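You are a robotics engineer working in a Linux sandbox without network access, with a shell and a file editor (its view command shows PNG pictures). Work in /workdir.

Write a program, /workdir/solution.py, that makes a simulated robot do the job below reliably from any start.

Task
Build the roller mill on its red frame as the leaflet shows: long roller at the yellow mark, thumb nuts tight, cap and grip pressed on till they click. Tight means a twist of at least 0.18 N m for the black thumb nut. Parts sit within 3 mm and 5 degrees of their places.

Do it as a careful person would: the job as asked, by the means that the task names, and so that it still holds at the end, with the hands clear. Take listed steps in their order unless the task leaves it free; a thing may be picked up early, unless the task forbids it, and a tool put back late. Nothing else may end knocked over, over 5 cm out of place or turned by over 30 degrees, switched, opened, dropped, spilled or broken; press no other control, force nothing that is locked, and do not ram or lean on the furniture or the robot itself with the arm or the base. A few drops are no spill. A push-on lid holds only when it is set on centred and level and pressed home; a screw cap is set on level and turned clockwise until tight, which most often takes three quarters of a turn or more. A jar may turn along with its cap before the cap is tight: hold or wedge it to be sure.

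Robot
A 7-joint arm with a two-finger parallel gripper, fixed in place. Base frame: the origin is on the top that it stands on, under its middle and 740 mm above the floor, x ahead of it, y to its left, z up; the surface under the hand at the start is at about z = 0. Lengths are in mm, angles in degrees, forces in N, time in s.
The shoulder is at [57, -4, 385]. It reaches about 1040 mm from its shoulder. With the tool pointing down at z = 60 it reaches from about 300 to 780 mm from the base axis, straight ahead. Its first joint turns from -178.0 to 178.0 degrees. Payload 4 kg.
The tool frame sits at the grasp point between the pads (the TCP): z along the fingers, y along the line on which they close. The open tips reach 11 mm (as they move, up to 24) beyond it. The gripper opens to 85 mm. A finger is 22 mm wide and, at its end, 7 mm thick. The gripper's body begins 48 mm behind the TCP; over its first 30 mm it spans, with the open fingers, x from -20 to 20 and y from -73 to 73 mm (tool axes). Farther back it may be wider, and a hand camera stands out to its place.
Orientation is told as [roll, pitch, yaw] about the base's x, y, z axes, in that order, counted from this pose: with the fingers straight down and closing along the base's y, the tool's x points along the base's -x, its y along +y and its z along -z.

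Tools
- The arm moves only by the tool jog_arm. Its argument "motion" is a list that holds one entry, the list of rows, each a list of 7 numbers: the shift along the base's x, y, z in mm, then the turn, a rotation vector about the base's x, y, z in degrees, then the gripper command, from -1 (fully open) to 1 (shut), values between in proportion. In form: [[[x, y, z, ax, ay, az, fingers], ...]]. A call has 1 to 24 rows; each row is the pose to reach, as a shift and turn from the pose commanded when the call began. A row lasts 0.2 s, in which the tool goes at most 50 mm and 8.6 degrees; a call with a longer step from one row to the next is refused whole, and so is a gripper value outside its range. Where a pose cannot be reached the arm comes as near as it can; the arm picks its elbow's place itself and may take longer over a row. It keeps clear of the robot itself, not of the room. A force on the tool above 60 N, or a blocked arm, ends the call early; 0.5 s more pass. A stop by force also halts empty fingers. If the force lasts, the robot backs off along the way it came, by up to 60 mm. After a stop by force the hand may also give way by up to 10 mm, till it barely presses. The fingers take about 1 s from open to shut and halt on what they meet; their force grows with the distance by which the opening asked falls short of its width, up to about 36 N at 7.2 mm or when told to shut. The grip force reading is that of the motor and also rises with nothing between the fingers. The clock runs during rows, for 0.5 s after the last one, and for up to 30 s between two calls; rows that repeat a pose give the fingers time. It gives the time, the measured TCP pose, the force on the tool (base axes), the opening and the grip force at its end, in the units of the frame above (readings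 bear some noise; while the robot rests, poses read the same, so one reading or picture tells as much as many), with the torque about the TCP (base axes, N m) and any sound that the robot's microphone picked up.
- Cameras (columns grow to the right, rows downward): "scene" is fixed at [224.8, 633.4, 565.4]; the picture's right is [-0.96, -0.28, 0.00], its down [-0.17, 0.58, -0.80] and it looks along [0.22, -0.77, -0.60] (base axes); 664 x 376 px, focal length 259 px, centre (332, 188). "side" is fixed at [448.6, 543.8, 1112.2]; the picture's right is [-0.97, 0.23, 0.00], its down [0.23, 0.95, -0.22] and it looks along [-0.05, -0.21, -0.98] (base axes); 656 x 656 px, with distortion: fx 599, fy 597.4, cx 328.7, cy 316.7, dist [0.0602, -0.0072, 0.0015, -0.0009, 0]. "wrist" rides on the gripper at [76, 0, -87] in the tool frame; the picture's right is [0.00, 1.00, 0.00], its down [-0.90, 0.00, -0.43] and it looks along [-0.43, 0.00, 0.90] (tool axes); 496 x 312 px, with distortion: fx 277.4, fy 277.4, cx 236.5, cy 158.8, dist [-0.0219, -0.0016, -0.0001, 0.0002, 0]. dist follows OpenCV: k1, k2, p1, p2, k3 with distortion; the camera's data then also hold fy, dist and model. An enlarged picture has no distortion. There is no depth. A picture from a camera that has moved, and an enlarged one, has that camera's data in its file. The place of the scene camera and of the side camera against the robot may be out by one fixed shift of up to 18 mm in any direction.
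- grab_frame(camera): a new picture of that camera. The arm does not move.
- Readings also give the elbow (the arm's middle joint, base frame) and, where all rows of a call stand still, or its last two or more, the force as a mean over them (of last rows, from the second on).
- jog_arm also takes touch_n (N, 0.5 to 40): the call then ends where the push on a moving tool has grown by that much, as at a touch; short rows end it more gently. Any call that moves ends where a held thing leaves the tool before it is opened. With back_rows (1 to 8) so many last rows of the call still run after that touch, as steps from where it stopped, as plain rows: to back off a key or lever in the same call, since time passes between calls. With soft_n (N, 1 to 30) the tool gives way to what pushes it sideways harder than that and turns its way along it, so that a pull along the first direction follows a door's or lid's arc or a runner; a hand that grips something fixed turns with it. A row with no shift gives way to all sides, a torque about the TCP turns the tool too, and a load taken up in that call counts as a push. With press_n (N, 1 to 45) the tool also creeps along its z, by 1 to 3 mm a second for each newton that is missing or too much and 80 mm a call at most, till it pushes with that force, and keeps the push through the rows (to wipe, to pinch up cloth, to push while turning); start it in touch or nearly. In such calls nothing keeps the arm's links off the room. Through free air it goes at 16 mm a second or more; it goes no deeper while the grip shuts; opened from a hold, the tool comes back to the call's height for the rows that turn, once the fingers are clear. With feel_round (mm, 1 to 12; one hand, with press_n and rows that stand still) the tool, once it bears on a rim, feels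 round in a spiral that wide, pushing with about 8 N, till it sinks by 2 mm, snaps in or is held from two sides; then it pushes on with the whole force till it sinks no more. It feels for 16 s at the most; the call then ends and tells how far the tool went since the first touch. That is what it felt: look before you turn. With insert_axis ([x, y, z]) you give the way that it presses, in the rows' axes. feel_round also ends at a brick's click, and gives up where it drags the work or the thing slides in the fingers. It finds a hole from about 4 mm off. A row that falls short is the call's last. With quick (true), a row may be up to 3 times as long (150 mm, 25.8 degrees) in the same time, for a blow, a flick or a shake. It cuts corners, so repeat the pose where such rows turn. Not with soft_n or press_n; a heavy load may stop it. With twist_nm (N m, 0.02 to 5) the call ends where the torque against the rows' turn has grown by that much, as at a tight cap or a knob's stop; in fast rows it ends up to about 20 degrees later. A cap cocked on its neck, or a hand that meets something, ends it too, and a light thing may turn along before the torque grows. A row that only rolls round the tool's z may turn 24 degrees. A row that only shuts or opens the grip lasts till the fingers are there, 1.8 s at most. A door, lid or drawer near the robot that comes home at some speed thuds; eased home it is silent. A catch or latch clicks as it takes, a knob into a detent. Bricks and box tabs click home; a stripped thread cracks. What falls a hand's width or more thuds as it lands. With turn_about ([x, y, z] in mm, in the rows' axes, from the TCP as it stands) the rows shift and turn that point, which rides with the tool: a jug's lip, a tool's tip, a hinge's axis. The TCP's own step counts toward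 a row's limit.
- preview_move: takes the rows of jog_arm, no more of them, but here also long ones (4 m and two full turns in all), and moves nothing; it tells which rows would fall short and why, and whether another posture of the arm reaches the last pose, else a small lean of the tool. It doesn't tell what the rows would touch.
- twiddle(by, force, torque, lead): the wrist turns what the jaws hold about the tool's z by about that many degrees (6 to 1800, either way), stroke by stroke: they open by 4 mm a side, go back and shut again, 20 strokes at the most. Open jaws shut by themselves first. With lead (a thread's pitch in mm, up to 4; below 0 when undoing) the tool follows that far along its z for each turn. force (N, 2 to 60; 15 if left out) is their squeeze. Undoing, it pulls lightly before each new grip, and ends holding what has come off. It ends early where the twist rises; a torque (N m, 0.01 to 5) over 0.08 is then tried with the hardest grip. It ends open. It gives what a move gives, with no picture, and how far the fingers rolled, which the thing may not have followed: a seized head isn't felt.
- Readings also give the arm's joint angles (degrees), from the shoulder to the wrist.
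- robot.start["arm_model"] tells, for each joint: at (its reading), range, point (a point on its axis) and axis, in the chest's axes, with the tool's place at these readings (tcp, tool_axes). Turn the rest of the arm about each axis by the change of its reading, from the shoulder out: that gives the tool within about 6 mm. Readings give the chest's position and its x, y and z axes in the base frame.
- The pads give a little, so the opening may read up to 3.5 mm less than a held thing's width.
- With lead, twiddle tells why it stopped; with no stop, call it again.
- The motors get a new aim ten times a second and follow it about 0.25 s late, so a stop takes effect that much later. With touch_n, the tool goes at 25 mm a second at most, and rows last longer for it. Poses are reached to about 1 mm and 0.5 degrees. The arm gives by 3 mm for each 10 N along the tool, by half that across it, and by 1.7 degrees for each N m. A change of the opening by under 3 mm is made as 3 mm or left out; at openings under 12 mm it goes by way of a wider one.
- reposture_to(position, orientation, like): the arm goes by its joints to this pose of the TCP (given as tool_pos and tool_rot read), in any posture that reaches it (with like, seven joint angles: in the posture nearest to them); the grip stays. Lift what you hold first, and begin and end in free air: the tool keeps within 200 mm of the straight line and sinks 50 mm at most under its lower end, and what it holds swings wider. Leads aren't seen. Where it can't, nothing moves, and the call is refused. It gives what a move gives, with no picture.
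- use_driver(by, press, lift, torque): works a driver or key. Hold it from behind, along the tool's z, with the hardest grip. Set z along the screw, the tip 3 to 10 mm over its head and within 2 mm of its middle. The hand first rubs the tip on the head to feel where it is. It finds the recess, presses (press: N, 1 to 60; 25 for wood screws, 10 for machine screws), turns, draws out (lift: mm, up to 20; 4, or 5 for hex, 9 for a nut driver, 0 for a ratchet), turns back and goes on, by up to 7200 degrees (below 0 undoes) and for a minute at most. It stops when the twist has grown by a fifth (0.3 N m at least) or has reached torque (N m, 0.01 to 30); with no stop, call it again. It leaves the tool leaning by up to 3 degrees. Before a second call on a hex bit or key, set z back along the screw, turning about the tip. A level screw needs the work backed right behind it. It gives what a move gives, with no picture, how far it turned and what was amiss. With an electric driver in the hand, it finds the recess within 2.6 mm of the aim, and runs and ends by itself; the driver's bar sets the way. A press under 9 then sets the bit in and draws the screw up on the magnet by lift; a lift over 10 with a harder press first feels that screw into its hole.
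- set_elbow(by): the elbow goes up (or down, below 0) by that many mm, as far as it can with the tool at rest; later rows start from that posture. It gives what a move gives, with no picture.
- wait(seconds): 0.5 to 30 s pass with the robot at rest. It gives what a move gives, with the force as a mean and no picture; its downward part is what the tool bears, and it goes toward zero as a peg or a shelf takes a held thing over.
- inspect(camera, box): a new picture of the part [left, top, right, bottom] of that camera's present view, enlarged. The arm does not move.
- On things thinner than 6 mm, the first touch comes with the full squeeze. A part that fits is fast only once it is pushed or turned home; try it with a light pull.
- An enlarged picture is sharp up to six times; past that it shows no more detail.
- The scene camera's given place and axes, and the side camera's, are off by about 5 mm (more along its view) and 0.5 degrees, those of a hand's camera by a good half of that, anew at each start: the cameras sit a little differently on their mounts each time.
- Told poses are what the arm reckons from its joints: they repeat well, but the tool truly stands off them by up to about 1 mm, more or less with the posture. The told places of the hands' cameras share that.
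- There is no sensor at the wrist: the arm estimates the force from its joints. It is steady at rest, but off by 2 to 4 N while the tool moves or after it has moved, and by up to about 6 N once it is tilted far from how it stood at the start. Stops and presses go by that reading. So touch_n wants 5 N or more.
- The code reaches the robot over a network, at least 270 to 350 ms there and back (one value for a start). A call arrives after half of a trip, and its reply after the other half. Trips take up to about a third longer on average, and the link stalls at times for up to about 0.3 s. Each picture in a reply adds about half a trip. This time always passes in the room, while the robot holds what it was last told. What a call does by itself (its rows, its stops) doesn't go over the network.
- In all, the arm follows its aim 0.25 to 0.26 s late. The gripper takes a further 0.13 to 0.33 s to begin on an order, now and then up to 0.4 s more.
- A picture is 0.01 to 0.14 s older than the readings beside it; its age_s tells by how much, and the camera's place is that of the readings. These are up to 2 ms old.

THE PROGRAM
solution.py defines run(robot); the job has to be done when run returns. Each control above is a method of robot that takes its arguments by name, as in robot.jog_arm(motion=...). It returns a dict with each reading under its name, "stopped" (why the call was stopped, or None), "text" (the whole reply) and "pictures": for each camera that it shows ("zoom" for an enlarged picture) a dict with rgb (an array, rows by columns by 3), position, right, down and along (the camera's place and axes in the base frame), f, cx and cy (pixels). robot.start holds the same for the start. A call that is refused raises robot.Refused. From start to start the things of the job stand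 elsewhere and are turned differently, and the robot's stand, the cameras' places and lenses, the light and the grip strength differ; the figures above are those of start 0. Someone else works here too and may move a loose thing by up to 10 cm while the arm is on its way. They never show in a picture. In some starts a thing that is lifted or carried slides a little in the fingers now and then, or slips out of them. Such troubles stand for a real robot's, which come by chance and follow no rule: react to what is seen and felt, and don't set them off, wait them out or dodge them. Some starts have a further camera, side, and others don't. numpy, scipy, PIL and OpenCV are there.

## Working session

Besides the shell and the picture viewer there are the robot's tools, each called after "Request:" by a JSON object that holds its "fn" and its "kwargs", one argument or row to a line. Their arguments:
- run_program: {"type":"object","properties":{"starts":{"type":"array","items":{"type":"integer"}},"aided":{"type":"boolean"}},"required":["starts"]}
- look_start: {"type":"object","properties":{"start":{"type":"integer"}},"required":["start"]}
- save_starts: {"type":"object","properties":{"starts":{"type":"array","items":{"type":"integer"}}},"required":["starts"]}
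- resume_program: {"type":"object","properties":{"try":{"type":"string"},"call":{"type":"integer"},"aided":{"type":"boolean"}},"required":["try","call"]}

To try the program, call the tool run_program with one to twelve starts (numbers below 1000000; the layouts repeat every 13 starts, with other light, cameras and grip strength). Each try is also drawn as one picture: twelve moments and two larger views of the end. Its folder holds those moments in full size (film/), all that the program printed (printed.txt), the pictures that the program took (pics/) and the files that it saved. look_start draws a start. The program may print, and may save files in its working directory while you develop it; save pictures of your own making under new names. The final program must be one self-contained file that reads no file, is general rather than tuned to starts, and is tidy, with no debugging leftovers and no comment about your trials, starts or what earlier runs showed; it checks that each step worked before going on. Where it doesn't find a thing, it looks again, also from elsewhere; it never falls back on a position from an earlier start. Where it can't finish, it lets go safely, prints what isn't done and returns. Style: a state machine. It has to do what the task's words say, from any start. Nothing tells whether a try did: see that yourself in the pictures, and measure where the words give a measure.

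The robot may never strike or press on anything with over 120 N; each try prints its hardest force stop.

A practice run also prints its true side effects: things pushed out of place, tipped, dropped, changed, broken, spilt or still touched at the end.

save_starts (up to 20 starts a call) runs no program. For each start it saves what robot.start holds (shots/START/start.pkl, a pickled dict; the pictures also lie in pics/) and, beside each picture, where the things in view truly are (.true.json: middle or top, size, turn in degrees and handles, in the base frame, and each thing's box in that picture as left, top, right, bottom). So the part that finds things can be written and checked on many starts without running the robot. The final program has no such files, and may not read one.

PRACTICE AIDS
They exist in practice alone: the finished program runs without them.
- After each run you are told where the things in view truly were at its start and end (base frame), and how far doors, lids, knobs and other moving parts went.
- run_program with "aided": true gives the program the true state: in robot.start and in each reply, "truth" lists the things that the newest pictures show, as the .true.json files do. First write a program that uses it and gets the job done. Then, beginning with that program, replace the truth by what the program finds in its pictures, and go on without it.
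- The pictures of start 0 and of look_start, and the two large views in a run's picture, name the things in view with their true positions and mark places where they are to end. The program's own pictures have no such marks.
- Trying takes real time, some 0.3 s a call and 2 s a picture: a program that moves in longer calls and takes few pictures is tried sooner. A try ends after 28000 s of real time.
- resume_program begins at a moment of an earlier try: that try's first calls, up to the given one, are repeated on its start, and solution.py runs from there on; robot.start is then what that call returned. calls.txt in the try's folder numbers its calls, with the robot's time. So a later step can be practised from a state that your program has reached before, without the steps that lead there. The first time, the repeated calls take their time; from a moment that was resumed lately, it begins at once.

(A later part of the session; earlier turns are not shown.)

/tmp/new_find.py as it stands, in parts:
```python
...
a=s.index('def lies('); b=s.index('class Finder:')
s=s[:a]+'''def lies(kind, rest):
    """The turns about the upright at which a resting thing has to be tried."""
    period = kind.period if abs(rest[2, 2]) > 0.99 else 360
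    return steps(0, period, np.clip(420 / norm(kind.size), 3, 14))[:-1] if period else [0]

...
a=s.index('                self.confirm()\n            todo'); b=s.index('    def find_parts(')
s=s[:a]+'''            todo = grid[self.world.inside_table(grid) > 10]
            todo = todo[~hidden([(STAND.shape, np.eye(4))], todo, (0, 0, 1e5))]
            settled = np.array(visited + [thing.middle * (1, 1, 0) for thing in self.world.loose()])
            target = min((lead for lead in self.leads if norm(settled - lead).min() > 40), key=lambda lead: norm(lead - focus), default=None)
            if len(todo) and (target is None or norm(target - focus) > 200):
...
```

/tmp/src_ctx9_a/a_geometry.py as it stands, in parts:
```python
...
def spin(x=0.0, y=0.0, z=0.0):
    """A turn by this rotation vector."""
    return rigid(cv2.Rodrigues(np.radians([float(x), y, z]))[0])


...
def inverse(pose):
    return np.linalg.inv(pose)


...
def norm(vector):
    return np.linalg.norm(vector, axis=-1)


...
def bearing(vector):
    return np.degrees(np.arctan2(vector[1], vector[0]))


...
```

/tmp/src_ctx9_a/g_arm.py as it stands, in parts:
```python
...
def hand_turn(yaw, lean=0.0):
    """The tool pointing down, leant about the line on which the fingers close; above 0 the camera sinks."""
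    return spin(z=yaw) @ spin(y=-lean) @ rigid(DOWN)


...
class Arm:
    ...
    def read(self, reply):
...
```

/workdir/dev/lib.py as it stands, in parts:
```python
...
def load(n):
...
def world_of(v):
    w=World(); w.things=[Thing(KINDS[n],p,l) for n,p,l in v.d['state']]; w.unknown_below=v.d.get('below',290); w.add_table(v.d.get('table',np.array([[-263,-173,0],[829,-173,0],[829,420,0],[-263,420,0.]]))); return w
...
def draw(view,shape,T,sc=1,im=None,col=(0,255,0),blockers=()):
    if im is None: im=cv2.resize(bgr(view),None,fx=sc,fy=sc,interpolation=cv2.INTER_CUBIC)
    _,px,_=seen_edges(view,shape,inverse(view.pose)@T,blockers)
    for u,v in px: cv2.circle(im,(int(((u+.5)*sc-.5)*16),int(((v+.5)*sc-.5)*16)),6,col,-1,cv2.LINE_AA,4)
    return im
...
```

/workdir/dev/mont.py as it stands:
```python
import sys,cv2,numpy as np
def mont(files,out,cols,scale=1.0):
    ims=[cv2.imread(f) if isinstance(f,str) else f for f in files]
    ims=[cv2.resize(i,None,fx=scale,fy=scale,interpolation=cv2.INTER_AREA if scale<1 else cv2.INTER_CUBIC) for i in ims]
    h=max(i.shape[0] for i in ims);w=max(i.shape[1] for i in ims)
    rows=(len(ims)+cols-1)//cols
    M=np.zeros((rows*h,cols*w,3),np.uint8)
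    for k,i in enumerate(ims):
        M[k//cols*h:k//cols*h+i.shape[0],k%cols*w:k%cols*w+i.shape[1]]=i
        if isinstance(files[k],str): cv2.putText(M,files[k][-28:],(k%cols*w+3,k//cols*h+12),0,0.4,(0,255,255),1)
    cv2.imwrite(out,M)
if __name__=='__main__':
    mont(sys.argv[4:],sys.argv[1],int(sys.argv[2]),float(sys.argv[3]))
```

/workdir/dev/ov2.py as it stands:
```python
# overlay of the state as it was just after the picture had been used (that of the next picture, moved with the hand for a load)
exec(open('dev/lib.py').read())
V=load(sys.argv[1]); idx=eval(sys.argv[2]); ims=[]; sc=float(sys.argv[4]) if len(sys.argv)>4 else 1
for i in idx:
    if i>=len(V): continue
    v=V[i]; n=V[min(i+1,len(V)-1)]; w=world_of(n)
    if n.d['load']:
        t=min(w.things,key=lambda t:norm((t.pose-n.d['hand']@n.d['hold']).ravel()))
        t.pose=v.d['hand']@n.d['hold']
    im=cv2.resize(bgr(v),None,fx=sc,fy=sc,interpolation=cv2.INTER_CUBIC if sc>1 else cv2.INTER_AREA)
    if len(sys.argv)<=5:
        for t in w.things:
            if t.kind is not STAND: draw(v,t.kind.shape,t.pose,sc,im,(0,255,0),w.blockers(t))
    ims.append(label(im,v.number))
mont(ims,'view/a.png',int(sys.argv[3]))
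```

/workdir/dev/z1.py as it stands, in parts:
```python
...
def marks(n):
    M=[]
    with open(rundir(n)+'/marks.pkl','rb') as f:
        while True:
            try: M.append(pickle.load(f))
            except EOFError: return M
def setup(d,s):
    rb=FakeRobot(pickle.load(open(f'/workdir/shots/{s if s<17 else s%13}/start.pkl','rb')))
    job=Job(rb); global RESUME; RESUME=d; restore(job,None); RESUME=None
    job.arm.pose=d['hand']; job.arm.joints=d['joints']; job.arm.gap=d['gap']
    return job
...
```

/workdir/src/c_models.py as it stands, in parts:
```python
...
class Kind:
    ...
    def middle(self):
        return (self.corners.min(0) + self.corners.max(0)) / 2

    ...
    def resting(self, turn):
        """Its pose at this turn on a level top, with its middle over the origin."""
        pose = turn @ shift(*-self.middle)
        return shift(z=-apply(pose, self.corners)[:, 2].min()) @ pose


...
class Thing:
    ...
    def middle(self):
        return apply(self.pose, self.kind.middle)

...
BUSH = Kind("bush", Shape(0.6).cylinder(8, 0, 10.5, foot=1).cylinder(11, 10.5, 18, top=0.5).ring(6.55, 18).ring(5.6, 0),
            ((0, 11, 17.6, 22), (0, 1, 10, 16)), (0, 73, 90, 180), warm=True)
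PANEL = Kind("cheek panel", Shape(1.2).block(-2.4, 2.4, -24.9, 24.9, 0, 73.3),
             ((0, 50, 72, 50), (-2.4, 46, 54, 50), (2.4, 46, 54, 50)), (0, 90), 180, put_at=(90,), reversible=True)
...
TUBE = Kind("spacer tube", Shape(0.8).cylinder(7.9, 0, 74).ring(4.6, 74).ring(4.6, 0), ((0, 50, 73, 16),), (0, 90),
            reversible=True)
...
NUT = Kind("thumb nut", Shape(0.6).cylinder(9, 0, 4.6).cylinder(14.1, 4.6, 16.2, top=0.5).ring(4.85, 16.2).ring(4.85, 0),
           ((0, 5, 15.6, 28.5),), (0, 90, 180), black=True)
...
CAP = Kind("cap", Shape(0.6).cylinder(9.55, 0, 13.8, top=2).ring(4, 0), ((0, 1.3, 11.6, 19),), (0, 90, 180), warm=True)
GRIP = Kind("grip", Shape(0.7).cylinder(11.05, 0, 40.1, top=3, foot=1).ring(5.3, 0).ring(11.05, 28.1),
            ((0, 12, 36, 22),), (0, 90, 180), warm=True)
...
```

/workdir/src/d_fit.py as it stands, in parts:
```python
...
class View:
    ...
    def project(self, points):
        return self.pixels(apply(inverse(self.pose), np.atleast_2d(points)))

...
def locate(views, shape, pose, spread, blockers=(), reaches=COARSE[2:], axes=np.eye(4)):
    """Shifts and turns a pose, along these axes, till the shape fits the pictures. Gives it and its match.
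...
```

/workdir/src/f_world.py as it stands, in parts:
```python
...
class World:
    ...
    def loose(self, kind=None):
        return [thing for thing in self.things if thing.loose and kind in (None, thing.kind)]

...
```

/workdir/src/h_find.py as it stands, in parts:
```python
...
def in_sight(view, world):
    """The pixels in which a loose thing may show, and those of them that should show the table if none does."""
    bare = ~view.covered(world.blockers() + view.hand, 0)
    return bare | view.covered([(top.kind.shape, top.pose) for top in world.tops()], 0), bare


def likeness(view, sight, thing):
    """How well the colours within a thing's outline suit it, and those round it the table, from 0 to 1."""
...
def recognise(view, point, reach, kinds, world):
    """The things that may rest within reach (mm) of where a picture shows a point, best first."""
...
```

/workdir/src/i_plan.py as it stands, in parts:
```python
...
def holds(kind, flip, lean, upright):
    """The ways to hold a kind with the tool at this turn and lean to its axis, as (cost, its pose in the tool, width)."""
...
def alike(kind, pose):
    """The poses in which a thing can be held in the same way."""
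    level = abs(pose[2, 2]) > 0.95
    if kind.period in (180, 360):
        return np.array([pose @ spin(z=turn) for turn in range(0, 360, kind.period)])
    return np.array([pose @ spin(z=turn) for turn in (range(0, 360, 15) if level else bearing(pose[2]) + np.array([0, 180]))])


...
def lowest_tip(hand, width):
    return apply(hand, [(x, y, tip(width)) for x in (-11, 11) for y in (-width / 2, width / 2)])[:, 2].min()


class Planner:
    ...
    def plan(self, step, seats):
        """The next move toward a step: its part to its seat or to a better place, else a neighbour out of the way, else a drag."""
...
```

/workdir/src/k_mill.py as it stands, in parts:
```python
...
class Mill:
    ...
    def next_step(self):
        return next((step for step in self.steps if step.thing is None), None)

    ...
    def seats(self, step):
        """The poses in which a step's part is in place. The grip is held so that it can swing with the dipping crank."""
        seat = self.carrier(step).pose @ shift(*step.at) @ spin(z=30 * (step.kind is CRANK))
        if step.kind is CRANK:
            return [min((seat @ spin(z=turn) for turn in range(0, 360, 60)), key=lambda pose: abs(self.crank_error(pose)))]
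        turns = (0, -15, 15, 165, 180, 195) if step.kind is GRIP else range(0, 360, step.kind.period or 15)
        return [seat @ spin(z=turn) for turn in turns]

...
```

```bash
cd /workdir && sed -n '918,972p' runs/032_start46/log.txt | cut -c1-170; sed -n '1294,1330p;1555,1590p' runs/032_start46/log.txt | grep -v "   read" | cut -c1-170
```

```text
[1400]   plan spacer tube [751.07 369.76  65.  ] tilt 0.0 lean 15.0 direct Care(wary=6, room=0.8, air=18.0, drops=(0, 1))
[1400] STATE TAKE spacer tube at the other side
[1402]    read 1580.0 [454.6 270.4 235. ] F [-1.9 -1.5 -2. ] gap 29.7  
[1403]   travel 2 legs to [737.18 362.94 147.23] [28.43 67.77  0.   40.39  0.71 56.85 -2.6 ] [[645.0, 319.0, 397.0]]
[1405]    read 1585.5 [645.3 318.2 398.2] F [-2.4 -1.3 -1.7] gap 29.7  
[1406]    read 1587.7 [737.5 362.8 146.8] F [-1.4 -0.4  0.5] gap 29.7  
[1406]    read 1589.0 [737.5 362.8 147.8] F [-1.4  0.3 -0.2] gap 29.7  
[1407]   refit 230 spacer tube match 0.68 by [ 0.38  0.43 -0.01] [ 0. -0.  0.]
[1407]    read 1590.7 [737.5 362.8 147.8] F [-1.5  0.3 -0.1] gap 29.7  
[1408]    read 1594.1 [748.8 368.9 100.8] F [-1.6 -2.1  0.2] gap 29.7  
[1409]    read 1596.3 [748.6 368.9 101.7] F [-1.5 -2.4  1. ] gap 15.5  
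[1411]    read 1599.5 [748.4 369.  143.3] F [-1.5 -1.1 -2.4] gap 15.5  
[1412]    read 1600.8 [748.4 369.  143. ] F [-1.5 -1.1 -2.4] gap 15.5  
[1413]   load 231 spacer tube match 0.78 by [ 0.07  0.04 -0.29] [-0.1  -0.25 -0.11] gap 15.5 F -2.4
[1413] STATE FIT spacer tube at the other side
[1414]   travel 2 legs to [321.34 270.9  235.3 ] [ 57.93  20.48   0.   120.8   24.84  36.66 -92.82] [[653.0, 323.0, 393.0]]
[1417]    read 1605.9 [652.5 322.9 392.3] F [-0.9 -1.3 -1.7] gap 15.5  
[1419]    read 1609.2 [497.1 336.5 305.4] F [-0.2 -1.1 -0.8] gap 15.5  
[1422]    read 1612.4 [321.3 271.3 235.1] F [-0.8 -1.1 -1.4] gap 15.5  
[1422]    read 1613.8 [321.5 271.4 235. ] F [-0.8 -0.9 -1.4] gap 15.5  
[1423]   load poor 232 0.53
[1430]   load 232 spacer tube match 0.58 by [-16.48   0.02  -3.56] [  0.02 -24.22   0.04] gap 15.5 F -1.4
[1430] STATE PUT_DOWN spacer tube at the other side
[1431]   travel 2 legs to [608.74 150.95 106.58] [  7.88  50.2    0.   119.03  28.93 -29.73  -8.32] [[389.0, 204.0, 250.0]]
[1436]    read 1621.1 [389.6 203.8 249.4] F [-2.1 -1.2 -2.5] gap 15.5  
[1437]    read 1623.9 [514.1 203.9 167.1] F [-2.3 -1.  -1.7] gap 15.5  
[1439]    read 1626.8 [608.7 150.5 106.1] F [-2.8 -1.5 -1.7] gap 15.5  
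[1440]    read 1628.1 [608.8 150.7 106.4] F [-2.8 -1.5 -1.7] gap 15.5  
[1441]   load poor 234 0.47
[1446]   load 234 spacer tube match 0.64 by [-4.65 -0.02  1.93] [ 0.01 -3.61  0.04] gap 15.5 F -1.7
[1447]   travel 1 legs to [608.39 150.75 110.9 ] [  7.01  51.18   0.   121.46  26.74 -36.4   -4.92] []
[1450]    read 1633.2 [608.6 150.7 110.5] F [-2.5 -1.8 -2.5] gap 15.5  
[1451]    read 1634.5 [608.7 150.8 110.5] F [-2.5 -1.8 -2.5] gap 15.5  
[1451]   load poor 236 0.54
[1455]   load 236 spacer tube match 0.63 by [ 0.33 -0.02 -0.34] [-0.    0.02 -0.06] gap 15.5 F -2.5
[1457]    read 1639.7 [608.7 150.6  87.4] F [-2.2 -2.3 -0.7] gap 15.5  
[1459]    read 1642.3 [608.5 150.5  79.6] F [-2.3 -3.3 -0.1] gap 15.5  
[1460]    read 1644.4 [608.4 150.5  79.6] F [-2.4 -2.4 -1.4] gap 26.4  
[1461]    read 1646.8 [608.  151.4 110.5] F [-2.6 -2.3 -2.2] gap 26.4  
[1462]    read 1648.5 [608.1 151.2 122.5] F [-1.6 -2.1 -2.6] gap 26.4  
[1462] STATE FIND_PARTS spacer tube at the other side
[1462] STATE PLAN spacer tube at the other side
[1462]   plan spacer tube [611.29 152.41  37.  ] tilt 0.0 lean 0.0 direct Care(wary=6, room=0.8, air=18.0, drops=(0, 1))
[1462] STATE TAKE spacer tube at the other side
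[1462]    read 1650.3 [608.2 151.1 122.4] F [-1.6 -2.1 -2.6] gap 29.7  
[1463]   travel 2 legs to [611.29 152.41 122.37] [ -0.04  57.17 -30.    77.54  31.47  53.59 -22.31] [[703.0, 151.0, 137.0]]
[1464]    read 1652.9 [704.  151.3 137.5] F [-3.  -4.  -1.9] gap 29.7  
[1465]    read 1655.8 [688.5 139.7 101.8] F [-2.  -1.2 -1.4] gap 29.7  
[1466]    read 1658.7 [611.1 152.5 121.6] F [-0.7 -0.2 -0.2] gap 29.7  
[1466]    read 1660.0 [611.3 152.3 121.5] F [-0.7 -0.3  0. ] gap 29.7  
[1467]   refit 238 spacer tube match 0.14 by [ 6.73 -0.1  -0.  ] [-0. -0.  0.]
[1467] TROUBLE the spacer tube is no longer there
[1467] STATE RECOVER spacer tube at the other side
[1468]    read 1663.0 [611.3 152.4 151.9] F [-0.5  0.1 -1.3] gap 29.7  
[1468] STATE FIND_PARTS spacer tube at the other side
[1906]   plan spacer tube [595.94 139.91   7.88] tilt 90.0 lean 0.0 stage Care(wary=6, room=0.8, air=18.0, drops=(0, 1, 2.5, 4))
[1906] STATE TAKE spacer tube at the other side
[1912]   travel 2 legs to [575.83 125.91  74.25] [13.72 53.84  0.   88.7  -0.   37.46 21.13] [[357.0, 245.0, 218.0]]
[1915]   refit 350 spacer tube match 0.5 by [ 1.88 -2.07 -0.01] [ 0.   -0.    0.09]
[1920]   load 351 spacer tube match 0.55 by [ 0.43 -0.03 -0.1 ] [-0.    0.23 -0.17] gap 15.8 F -1.0
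[1920] STATE PUT_DOWN spacer tube at the other side
[1920]   travel 1 legs to [589.78 140.04  56.03] [ -1.61  62.04 -30.    83.54  38.59  45.21 -13.16] []
[1923]   load poor 352 0.52
[1926]   load 352 spacer tube match 0.56 by [-0.02  0.01  0.03] [0.   0.03 0.1 ] gap 15.8 F 0.8
[1931] STATE FIND_PARTS spacer tube at the other side
[1932]   travel 1 legs to [668.7  317.42 382.65] [28.32 47.19  0.   40.19  1.75 80.75 -8.42] []
[1934]   refit 354 tray match 0.93 by [-0.13  0.26  0.03] [-0.    0.    0.01]
[1934]   travel 1 legs to [617.81 154.32 357.57] [14.9  30.37  0.   75.84 -1.2  61.84  5.56] []
[1938]   identify 356 [610.9  153.14  10.  ] [('spacer tube', 90, 0.26), ('spacer tube', 90, 0.25)]
[1938]   travel 1 legs to [569.31 225.49 356.21] [23.88 36.15  0.   64.69  0.   79.17 96.12] []
[2250]   plan spacer tube [611.16 152.68   7.82] tilt 90.0 lean 0.0 stage Care(wary=6, room=0.8, air=18.0, drops=(0, 1, 2.5, 4))
[2250] STATE TAKE spacer tube at the other side
[2256]   travel 1 legs to [632.32 165.02  74.19] [  1.63  64.19 -30.    71.84  34.43  52.76  -8.02] []
[2258]   refit 436 spacer tube match 0.52 by [-0.08  0.16  0.  ] [ 0.   -0.   -0.05]
[2263]   load 437 spacer tube match 0.57 by [-0.25  0.02 -0.26] [-0.    0.01 -0.02] gap 15.8 F 0.4
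[2263] STATE PUT_DOWN spacer tube at the other side
[2263]   travel 1 legs to [611.28 177.05  56.22] [  2.6   64.5  -30.    76.14  36.72  49.03  47.36] []
[2266]   load 438 spacer tube match 0.6 by [ 0.41 -0.03 -0.17] [-0.    0.55  0.  ] gap 15.8 F -0.7
[2270] STATE FIND_PARTS spacer tube at the other side
[2271]   travel 1 legs to [663.97 321.85 382.73] [23.56 52.94  0.   28.48 -9.98 91.85 55.53] []
[2273]   refit 439 tray match 0.91 by [-0.26  0.24  0.03] [-0.   -0.    0.02]
[2274]   travel 1 legs to [615.05 158.06 357.57] [11.07 32.85  0.   71.55 -9.74 67.94 51.99] []
[2277]   identify 441 [610.85 151.84  10.  ] [('spacer tube', 90, 0.31), ('spacer tube', 90, 0.24)]
[2278]   travel 1 legs to [459.15 209.9  323.37] [ 36.23  18.3    0.   102.75  15.94  51.57 114.63] []
[2284]   second look 441 442 spacer tube [607.46 152.03   7.82] tilt 90.0 score 0.41 from 0.31
```

```bash
cd /workdir && python dev/ov2.py 32_46 "[231,232,233,235,236,238,356,350,436]" 3 1
```

```text
(no output)
```

View /workdir/view/a.png

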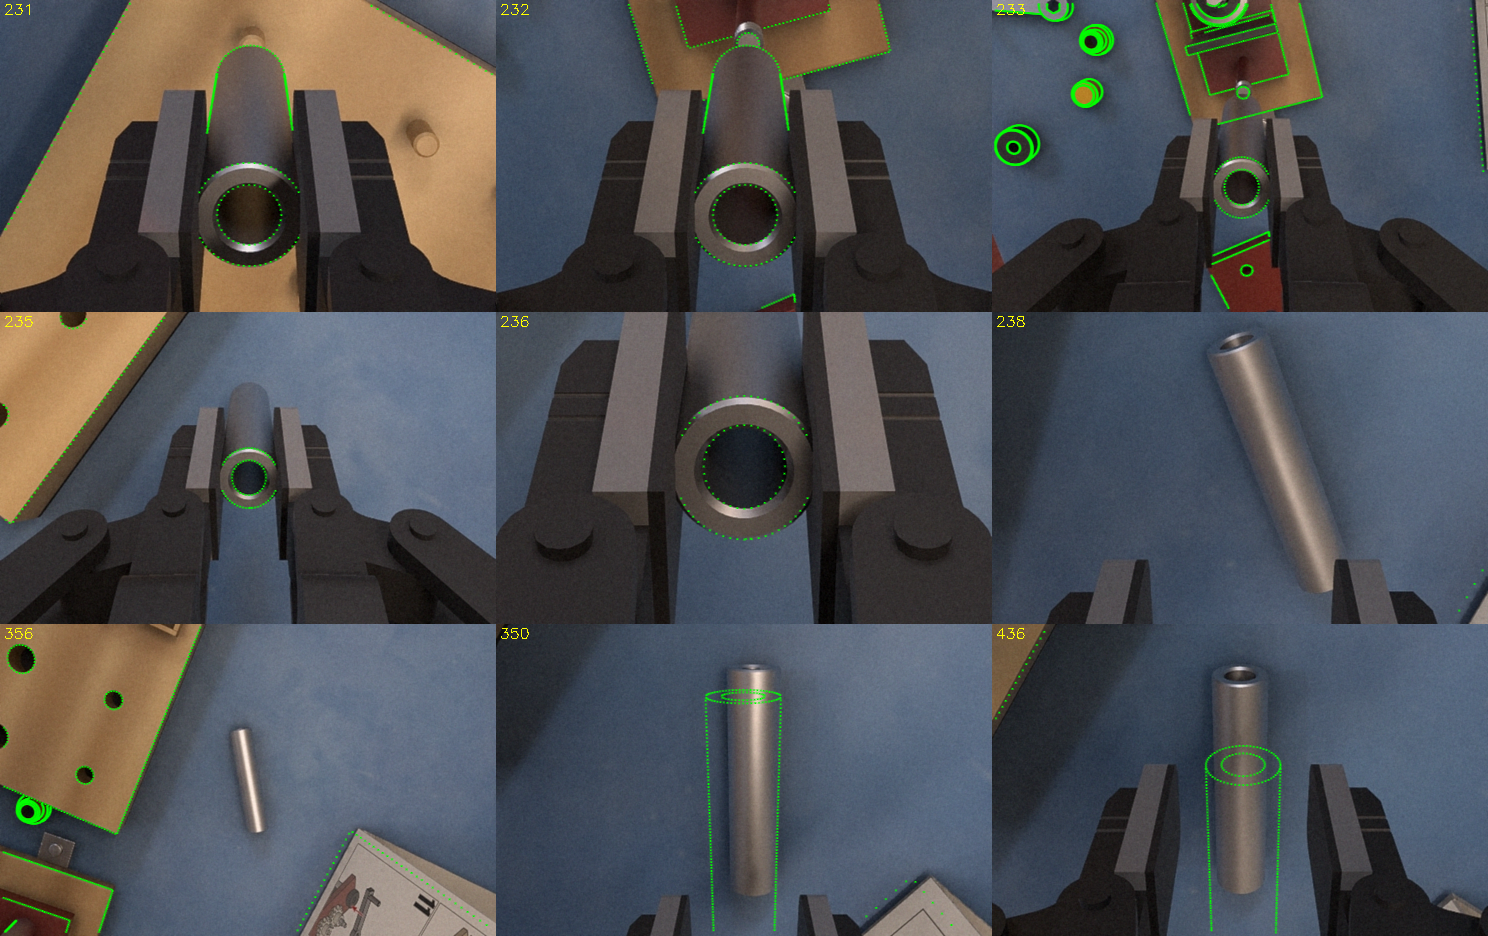

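```bash
cd /workdir && cat > /tmp/t1.py <<'EOF'
exec(open('dev/lib.py').read())
V=load('32_46'); ims=[]
for k,at in ((356,(610.9,153.1,10)),(441,(610.9,151.8,10)),(442,(608,152,10)),(436,(611,152,10)),(238,(596,140,10))):
    v=V[k]; w=world_of(v); w.things=[t for t in w.things if not (t.kind is TUBE and t.loose)]
    f=recognise(v,np.array(at,float),30,[TUBE],w)[0]
    pose,m=locate([v],TUBE.shape,f.thing.pose,(2,2,0.5,0,0,6))
    print(k,round(f.score,2),'match',round(m,2),'like',round(likeness(v,in_sight(v,w),f.thing),2),f.thing.middle, 'px/mm',round(v.focal/norm(f.thing.middle-v.eye),2))
    px=v.project(f.thing.corners); lo=np.maximum(px.min(0)-15,0).astype(int); hi=(px.max(0)+15).astype(int); sc=int(600/max(hi-lo))+1
    im=draw(v,TUBE.shape,pose,sc)[lo[1]*sc:hi[1]*sc,lo[0]*sc:hi[0]*sc]; c=np.zeros((640,300,3),np.uint8); im=im[:640,:300]; c[:im.shape[0],:im.shape[1]]=im; ims.append(c)
mont(ims,'view/a.png',5)
EOF
python /tmp/t1.py
```

```text
356 0.26 match 0.29 like 0.92 [609.42 155.14   7.86] px/mm 1.38
441 0.25 match 0.47 like 0.66 [615.62 152.05   7.85] px/mm 1.43
442 0.38 match 0.38 like 1.0 [608.16 152.44   7.86] px/mm 3.31
436 0.52 match 0.52 like 1.0 [611.15 152.88   7.84] px/mm 3.21
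238 0.48 match 0.48 like 1.0 [598.21 137.86   8.07] px/mm 3.74
```

View /workdir/view/a.png

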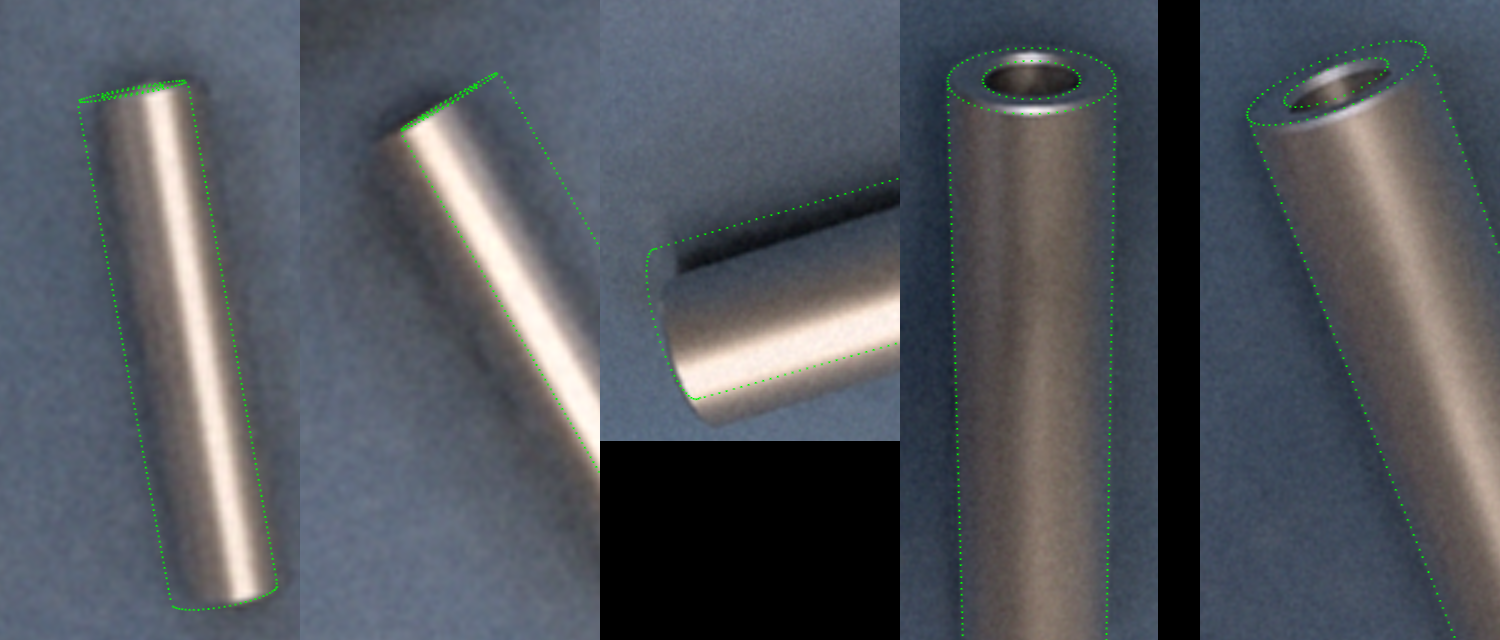

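```bash
cd /workdir && cat > /tmp/t2.py <<'EOF'
exec(open('dev/z1.py').read().split("if __name__")[0])
for kind in (TUBE,PANEL,GRIP,CAP,NUT,BUSH):
  for flip in (0,):
    ok=[]
    for lean in np.arange(-180,180,7.5):
        pose=kind.resting(spin(y=90)); src=alike(kind,pose)
        at=np.degrees(np.arccos(np.clip(-(src@hand_turn(flip,lean))[:,2,2],-1,1)))
        if at.min()>61: continue
        hs=[h for h in holds(kind,flip,lean,False) if lowest_tip(src[np.argmin(at)]@inverse(h[1]),h[2])>1.25]
        ok.append(f"{lean:.0f}:{len(hs)}")
    print(kind.name,' '.join(ok))
M=marks('32_46')
for i,d in enumerate(M):
    if d['state']=='PLAN' and 'tube' in d['step'] and i>70:
        job=setup(d,46); st=job.mill.next_step(); ts=job.world.loose(TUBE)
        if ts and ts[0].tilt>45 and ts[0].middle[2]<10:
            t0=time.time(); m=job.planner.plan(st,job.mill.seats(st)); t=m.thing
            print(i,t.middle,bearing(t.pose[:3,2]),'stage' if m.stage else 'direct',m.width,[ (p[:3,3].round().tolist(),round(bearing(p[:3,2]))) for p in m.stage or []][:8],time.time()-t0)
EOF
python /tmp/t2.py
```

```text
spacer tube -150:2 -142:0 -135:0 -128:0 -120:1 -112:3 -105:5 -98:12 -90:21 -82:12 -75:5 -68:3 -60:1 -52:0 -45:0 -38:0 -30:2 30:2 38:0 45:0 52:0 60:1 68:3 75:5 82:12 90:21 98:12 105:5 112:3 120:1 128:0 135:0 142:0 150:2
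cheek panel -150:2 -142:1 -135:0 -128:0 -120:0 -112:0 -105:0 -98:0 -90:7 -82:0 -75:0 -68:0 -60:0 -52:0 -45:0 -38:1 -30:2 30:2 38:1 45:0 52:0 60:0 68:0 75:0 82:0 90:7 98:0 105:0 112:0 120:0 128:0 135:0 142:1 150:2
grip -150:12 -142:10 -135:8 -128:10 -120:12 -112:15 -105:22 -98:25 -90:28 -82:25 -75:22 -68:15 -60:12 -52:10 -45:8 -38:10 -30:12 30:12 38:10 45:8 52:10 60:12 68:15 75:22 82:25 90:28 98:25 105:22 112:15 120:12 128:10 135:8 142:10 150:12
cap -150:15 -142:13 -135:12 -128:9 -120:9 -112:9 -105:15 -98:18 -90:28 -82:18 -75:15 -68:9 -60:9 -52:9 -45:12 -38:13 -30:15 30:15 38:13 45:12 52:9 60:9 68:9 75:15 82:18 90:28 98:18 105:15 112:9 120:9 128:9 135:12 142:13 150:15
thumb nut -150:30 -142:31 -135:29 -128:27 -120:26 -112:28 -105:32 -98:28 -90:28 -82:28 -75:32 -68:28 -60:26 -52:27 -45:29 -38:31 -30:30 30:30 38:31 45:29 52:27 60:26 68:28 75:32 82:28 90:28 98:28 105:32 112:28 120:26 128:27 135:29 142:31 150:30
bush -150:17 -142:17 -135:15 -128:15 -120:15 -112:18 -105:26 -98:27 -90:32 -82:28 -75:28 -68:18 -60:15 -52:15 -45:15 -38:17 -30:16 30:16 38:17 45:15 52:15 60:15 68:18 75:28 82:28 90:32 98:27 105:26 112:18 120:15 128:15 135:15 142:17 150:17
95 [595.94 139.91   7.88] -145.14814160005488 stage 16 [([611.0, 115.0, 8.0], 90), ([611.0, 115.0, 8.0], 90), ([630.0, 120.0, 8.0], 120), ([630.0, 120.0, 8.0], 120), ([643.0, 134.0, 8.0], 150), ([643.0, 134.0, 8.0], 150), ([648.0, 152.0, 8.0], 180), ([648.0, 152.0, 8.0], 180)] 4.479538440704346
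102 [611.16 152.68   7.82] 30.248013980335823 stage 16 [([611.0, 115.0, 8.0], 90), ([611.0, 115.0, 8.0], 90), ([630.0, 120.0, 8.0], 120), ([630.0, 120.0, 8.0], 120), ([643.0, 134.0, 8.0], 150), ([643.0, 134.0, 8.0], 150), ([648.0, 152.0, 8.0], 180), ([648.0, 152.0, 8.0], 180)] 4.369967460632324
104 [611.16 152.68   7.82] 30.248013980335823 stage 16 [([611.0, 115.0, 8.0], 90), ([611.0, 115.0, 8.0], 90), ([630.0, 120.0, 8.0], 120), ([630.0, 120.0, 8.0], 120), ([643.0, 134.0, 8.0], 150), ([643.0, 134.0, 8.0], 150), ([648.0, 152.0, 8.0], 180), ([648.0, 152.0, 8.0], 180)] 4.448404788970947
108 [607.46 152.03   7.82] 88.36289844570268 stage 16 [([611.0, 115.0, 8.0], 90), ([611.0, 115.0, 8.0], 90), ([630.0, 120.0, 8.0], 120), ([630.0, 120.0, 8.0], 120), ([643.0, 134.0, 8.0], 150), ([643.0, 134.0, 8.0], 150), ([648.0, 152.0, 8.0], 180), ([648.0, 152.0, 8.0], 180)] 4.460991621017456
110 [607.46 152.03   7.82] 88.36289844570268 stage 16 [([611.0, 115.0, 8.0], 90), ([611.0, 115.0, 8.0], 90), ([630.0, 120.0, 8.0], 120), ([630.0, 120.0, 8.0], 120), ([643.0, 134.0, 8.0], 150), ([643.0, 134.0, 8.0], 150), ([648.0, 152.0, 8.0], 180), ([648.0, 152.0, 8.0], 180)] 4.406138181686401
```

```bash
cd /workdir && grep -h -A1 "load poor" runs/03[012]_*/log.txt | grep -v "^--" | paste - - | sed -E 's/\[[0-9]+\] +//g; s/load poor [0-9]+ //; s/load [0-9]+ //; s/ gap.*//; s/ +/ /g' | python -c "
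import sys,re
for l in sys.stdin:
    n=[float(x) for x in re.findall(r'-?\d+\.?\d*(?:e-?\d+)?',l)]
    if len(n)>=8 and (max(map(abs,n[2:5]))>0.8 or max(map(abs,n[5:7]))>1.5 or n[1]<0.42): print(l.strip())
"; grep -h "load poor" runs/03[012]_*/log.txt | wc -l; grep -h "  load [0-9]" runs/03[012]_*/log.txt | python -c "
import sys,re
c=0
for l in sys.stdin:
    n=[float(x) for x in re.findall(r'-?\d+\.?\d*(?:e-?\d+)?',l.split('match')[1])]; c+=1
    if n[0]>0.55 and (max(map(abs,n[1:4]))>1.5 or max(map(abs,n[4:6]))>2.5): print(re.sub(' +',' ',l.strip())[6:100])
print(c)"
```

```text
0.54	bush match 0.66 by [-0.06 -0.01 2.41] [-0.02 -0.09 -0. ]
0.21	grip match 0.73 by [ 1.04 -0.07 -1.46] [ 0.03 -6.31 0.28]
0.21	grip match 0.57 by [ 0.28 0.05 -1.09] [ -0.21 -10.58 -0.09]
0.24	grip match 0.6 by [ 0.19 0.01 -0.77] [ -0.29 -11.38 -0.08]
0.47	crank match 0.57 by [0.06 0.01 2.47] [-0.13 3.76 -0.05]
0.23	grip match 0.51 by [ 1.09 0. -7.19] [ -0.02 -11.08 -0. ]
0.16	grip match 0.54 by [ 0.18 0. -1.19] [ -0.24 -12.69 -0.14]
0.15	grip match 0.46 by [ 0.15 0.06 -0.81] [ -0.08 -12.12 -0.01]
0.51	washer match 0.56 by [ 0.17 -0.08 -0.09] [ 0.72 1.68 -0.17]
0.16	grip match 0.62 by [ 0.84 0.04 -0.99] [ -0.26 -12.66 -0.35]
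0.52	washer match 0.61 by [-0.77 -0.08 0.15] [-0.81 1.93 0.17]
0.17	gear match 0.3 by [ 1.94 -0.07 -0.31] [-0.14 -5.21 -0.69]
0.31	gear match 0.35 by [ 0.02 0.01 -0.01] [-0.13 0.05 -0.28]
0.15	grip match 0.52 by [ 1.03 0.05 -0.97] [ -0.49 -11.7 -0.13]
0.55	cheek panel match 0.84 by [-0.47 -0.05 6.71] [ 0.1 -0.34 -0.05]
0.21	grip match 0.54 by [-0.14 -0.03 -0.92] [ -0.21 -13.04 -0.1 ]
0.14	grip match 0.61 by [ 0.74 0.01 -0.99] [ 0.07 -11.53 0.02]
0.19	short roller match 0.27 by [ 3.04 -0.18 9.63] [ 0.2 -6.24 0.13]
0.53	spacer tube match 0.58 by [-16.48 0.02 -3.56] [ 0.02 -24.22 0.04]
0.47	spacer tube match 0.64 by [-4.65 -0.02 1.93] [ 0.01 -3.61 0.04]
0.19	grip match 0.59 by [ 1.03 0.06 -0.99] [-0.08 -8.98 -0.09]
0.19	grip match 0.56 by [ 0.65 0.03 -1.8 ] [ -0.15 -10.02 -0.17]
0.19	grip match 0.67 by [ 0.16 0.01 -1.6 ] [ -0.25 -13.35 -0.3 ]
0.53	washer match 0.58 by [-0.49 -0.06 0.1 ] [-0.65 1.76 0.14]
0.54	thumb nut match 0.59 by [-1.55 -0.04 1.89] [-0.12 -1.28 -0.01]
0.19	grip match 0.5 by [ 0.01 0.02 -0.86] [ -0.35 -12.51 -0.16]
41
load 76 bush match 0.66 by [-0.06 -0.01 2.41] [-0.02 -0.09 -0. ] gap 20.8 F 0.5
 load 206 grip match 0.73 by [ 1.04 -0.07 -1.46] [ 0.03 -6.31 0.28] gap 20.8 F 1.9
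 load 215 grip match 0.57 by [ 0.28 0.05 -1.09] [ -0.21 -10.58 -0.09] gap 21.2 F 2.8
 load 238 grip match 0.6 by [ 0.19 0.01 -0.77] [ -0.29 -11.38 -0.08] gap 21.6 F 2.2
 load 176 crank match 0.57 by [0.06 0.01 2.47] [-0.13 3.76 -0.05] gap 14.0 F 0.9
 load 224 grip match 0.62 by [ 0.84 0.04 -0.99] [ -0.26 -12.66 -0.35] gap 21.7 F 2.0
load 90 cheek panel match 0.84 by [-0.47 -0.05 6.71] [ 0.1 -0.34 -0.05] gap 50.0 F -0.4
 load 214 grip match 0.61 by [ 0.74 0.01 -0.99] [ 0.07 -11.53 0.02] gap 21.6 F 3.1
 load 209 washer match 0.71 by [-0.48 0.02 0.45] [ 0.03 2.51 -0. ] gap 24.1 F 1.1
 load 232 spacer tube match 0.58 by [-16.48 0.02 -3.56] [ 0.02 -24.22 0.04] gap 15.5 F -1.4
 load 234 spacer tube match 0.64 by [-4.65 -0.02 1.93] [ 0.01 -3.61 0.04] gap 15.5 F -1.7
 load 168 gear match 0.61 by [ 0.1 -0.01 -0.16] [0.05 3.38 0.14] gap 19.6 F -0.6
 load 195 grip match 0.59 by [ 1.03 0.06 -0.99] [-0.08 -8.98 -0.09] gap 22.0 F 2.0
 load 204 grip match 0.56 by [ 0.65 0.03 -1.8 ] [ -0.15 -10.02 -0.17] gap 21.3 F 2.3
 load 189 grip match 0.67 by [ 0.16 0.01 -1.6 ] [ -0.25 -13.35 -0.3 ] gap 21.1 F 2.2
load 148 thumb nut match 0.59 by [-1.55 -0.04 1.89] [-0.12 -1.28 -0.01] gap 27.6 F -0.3
923
```

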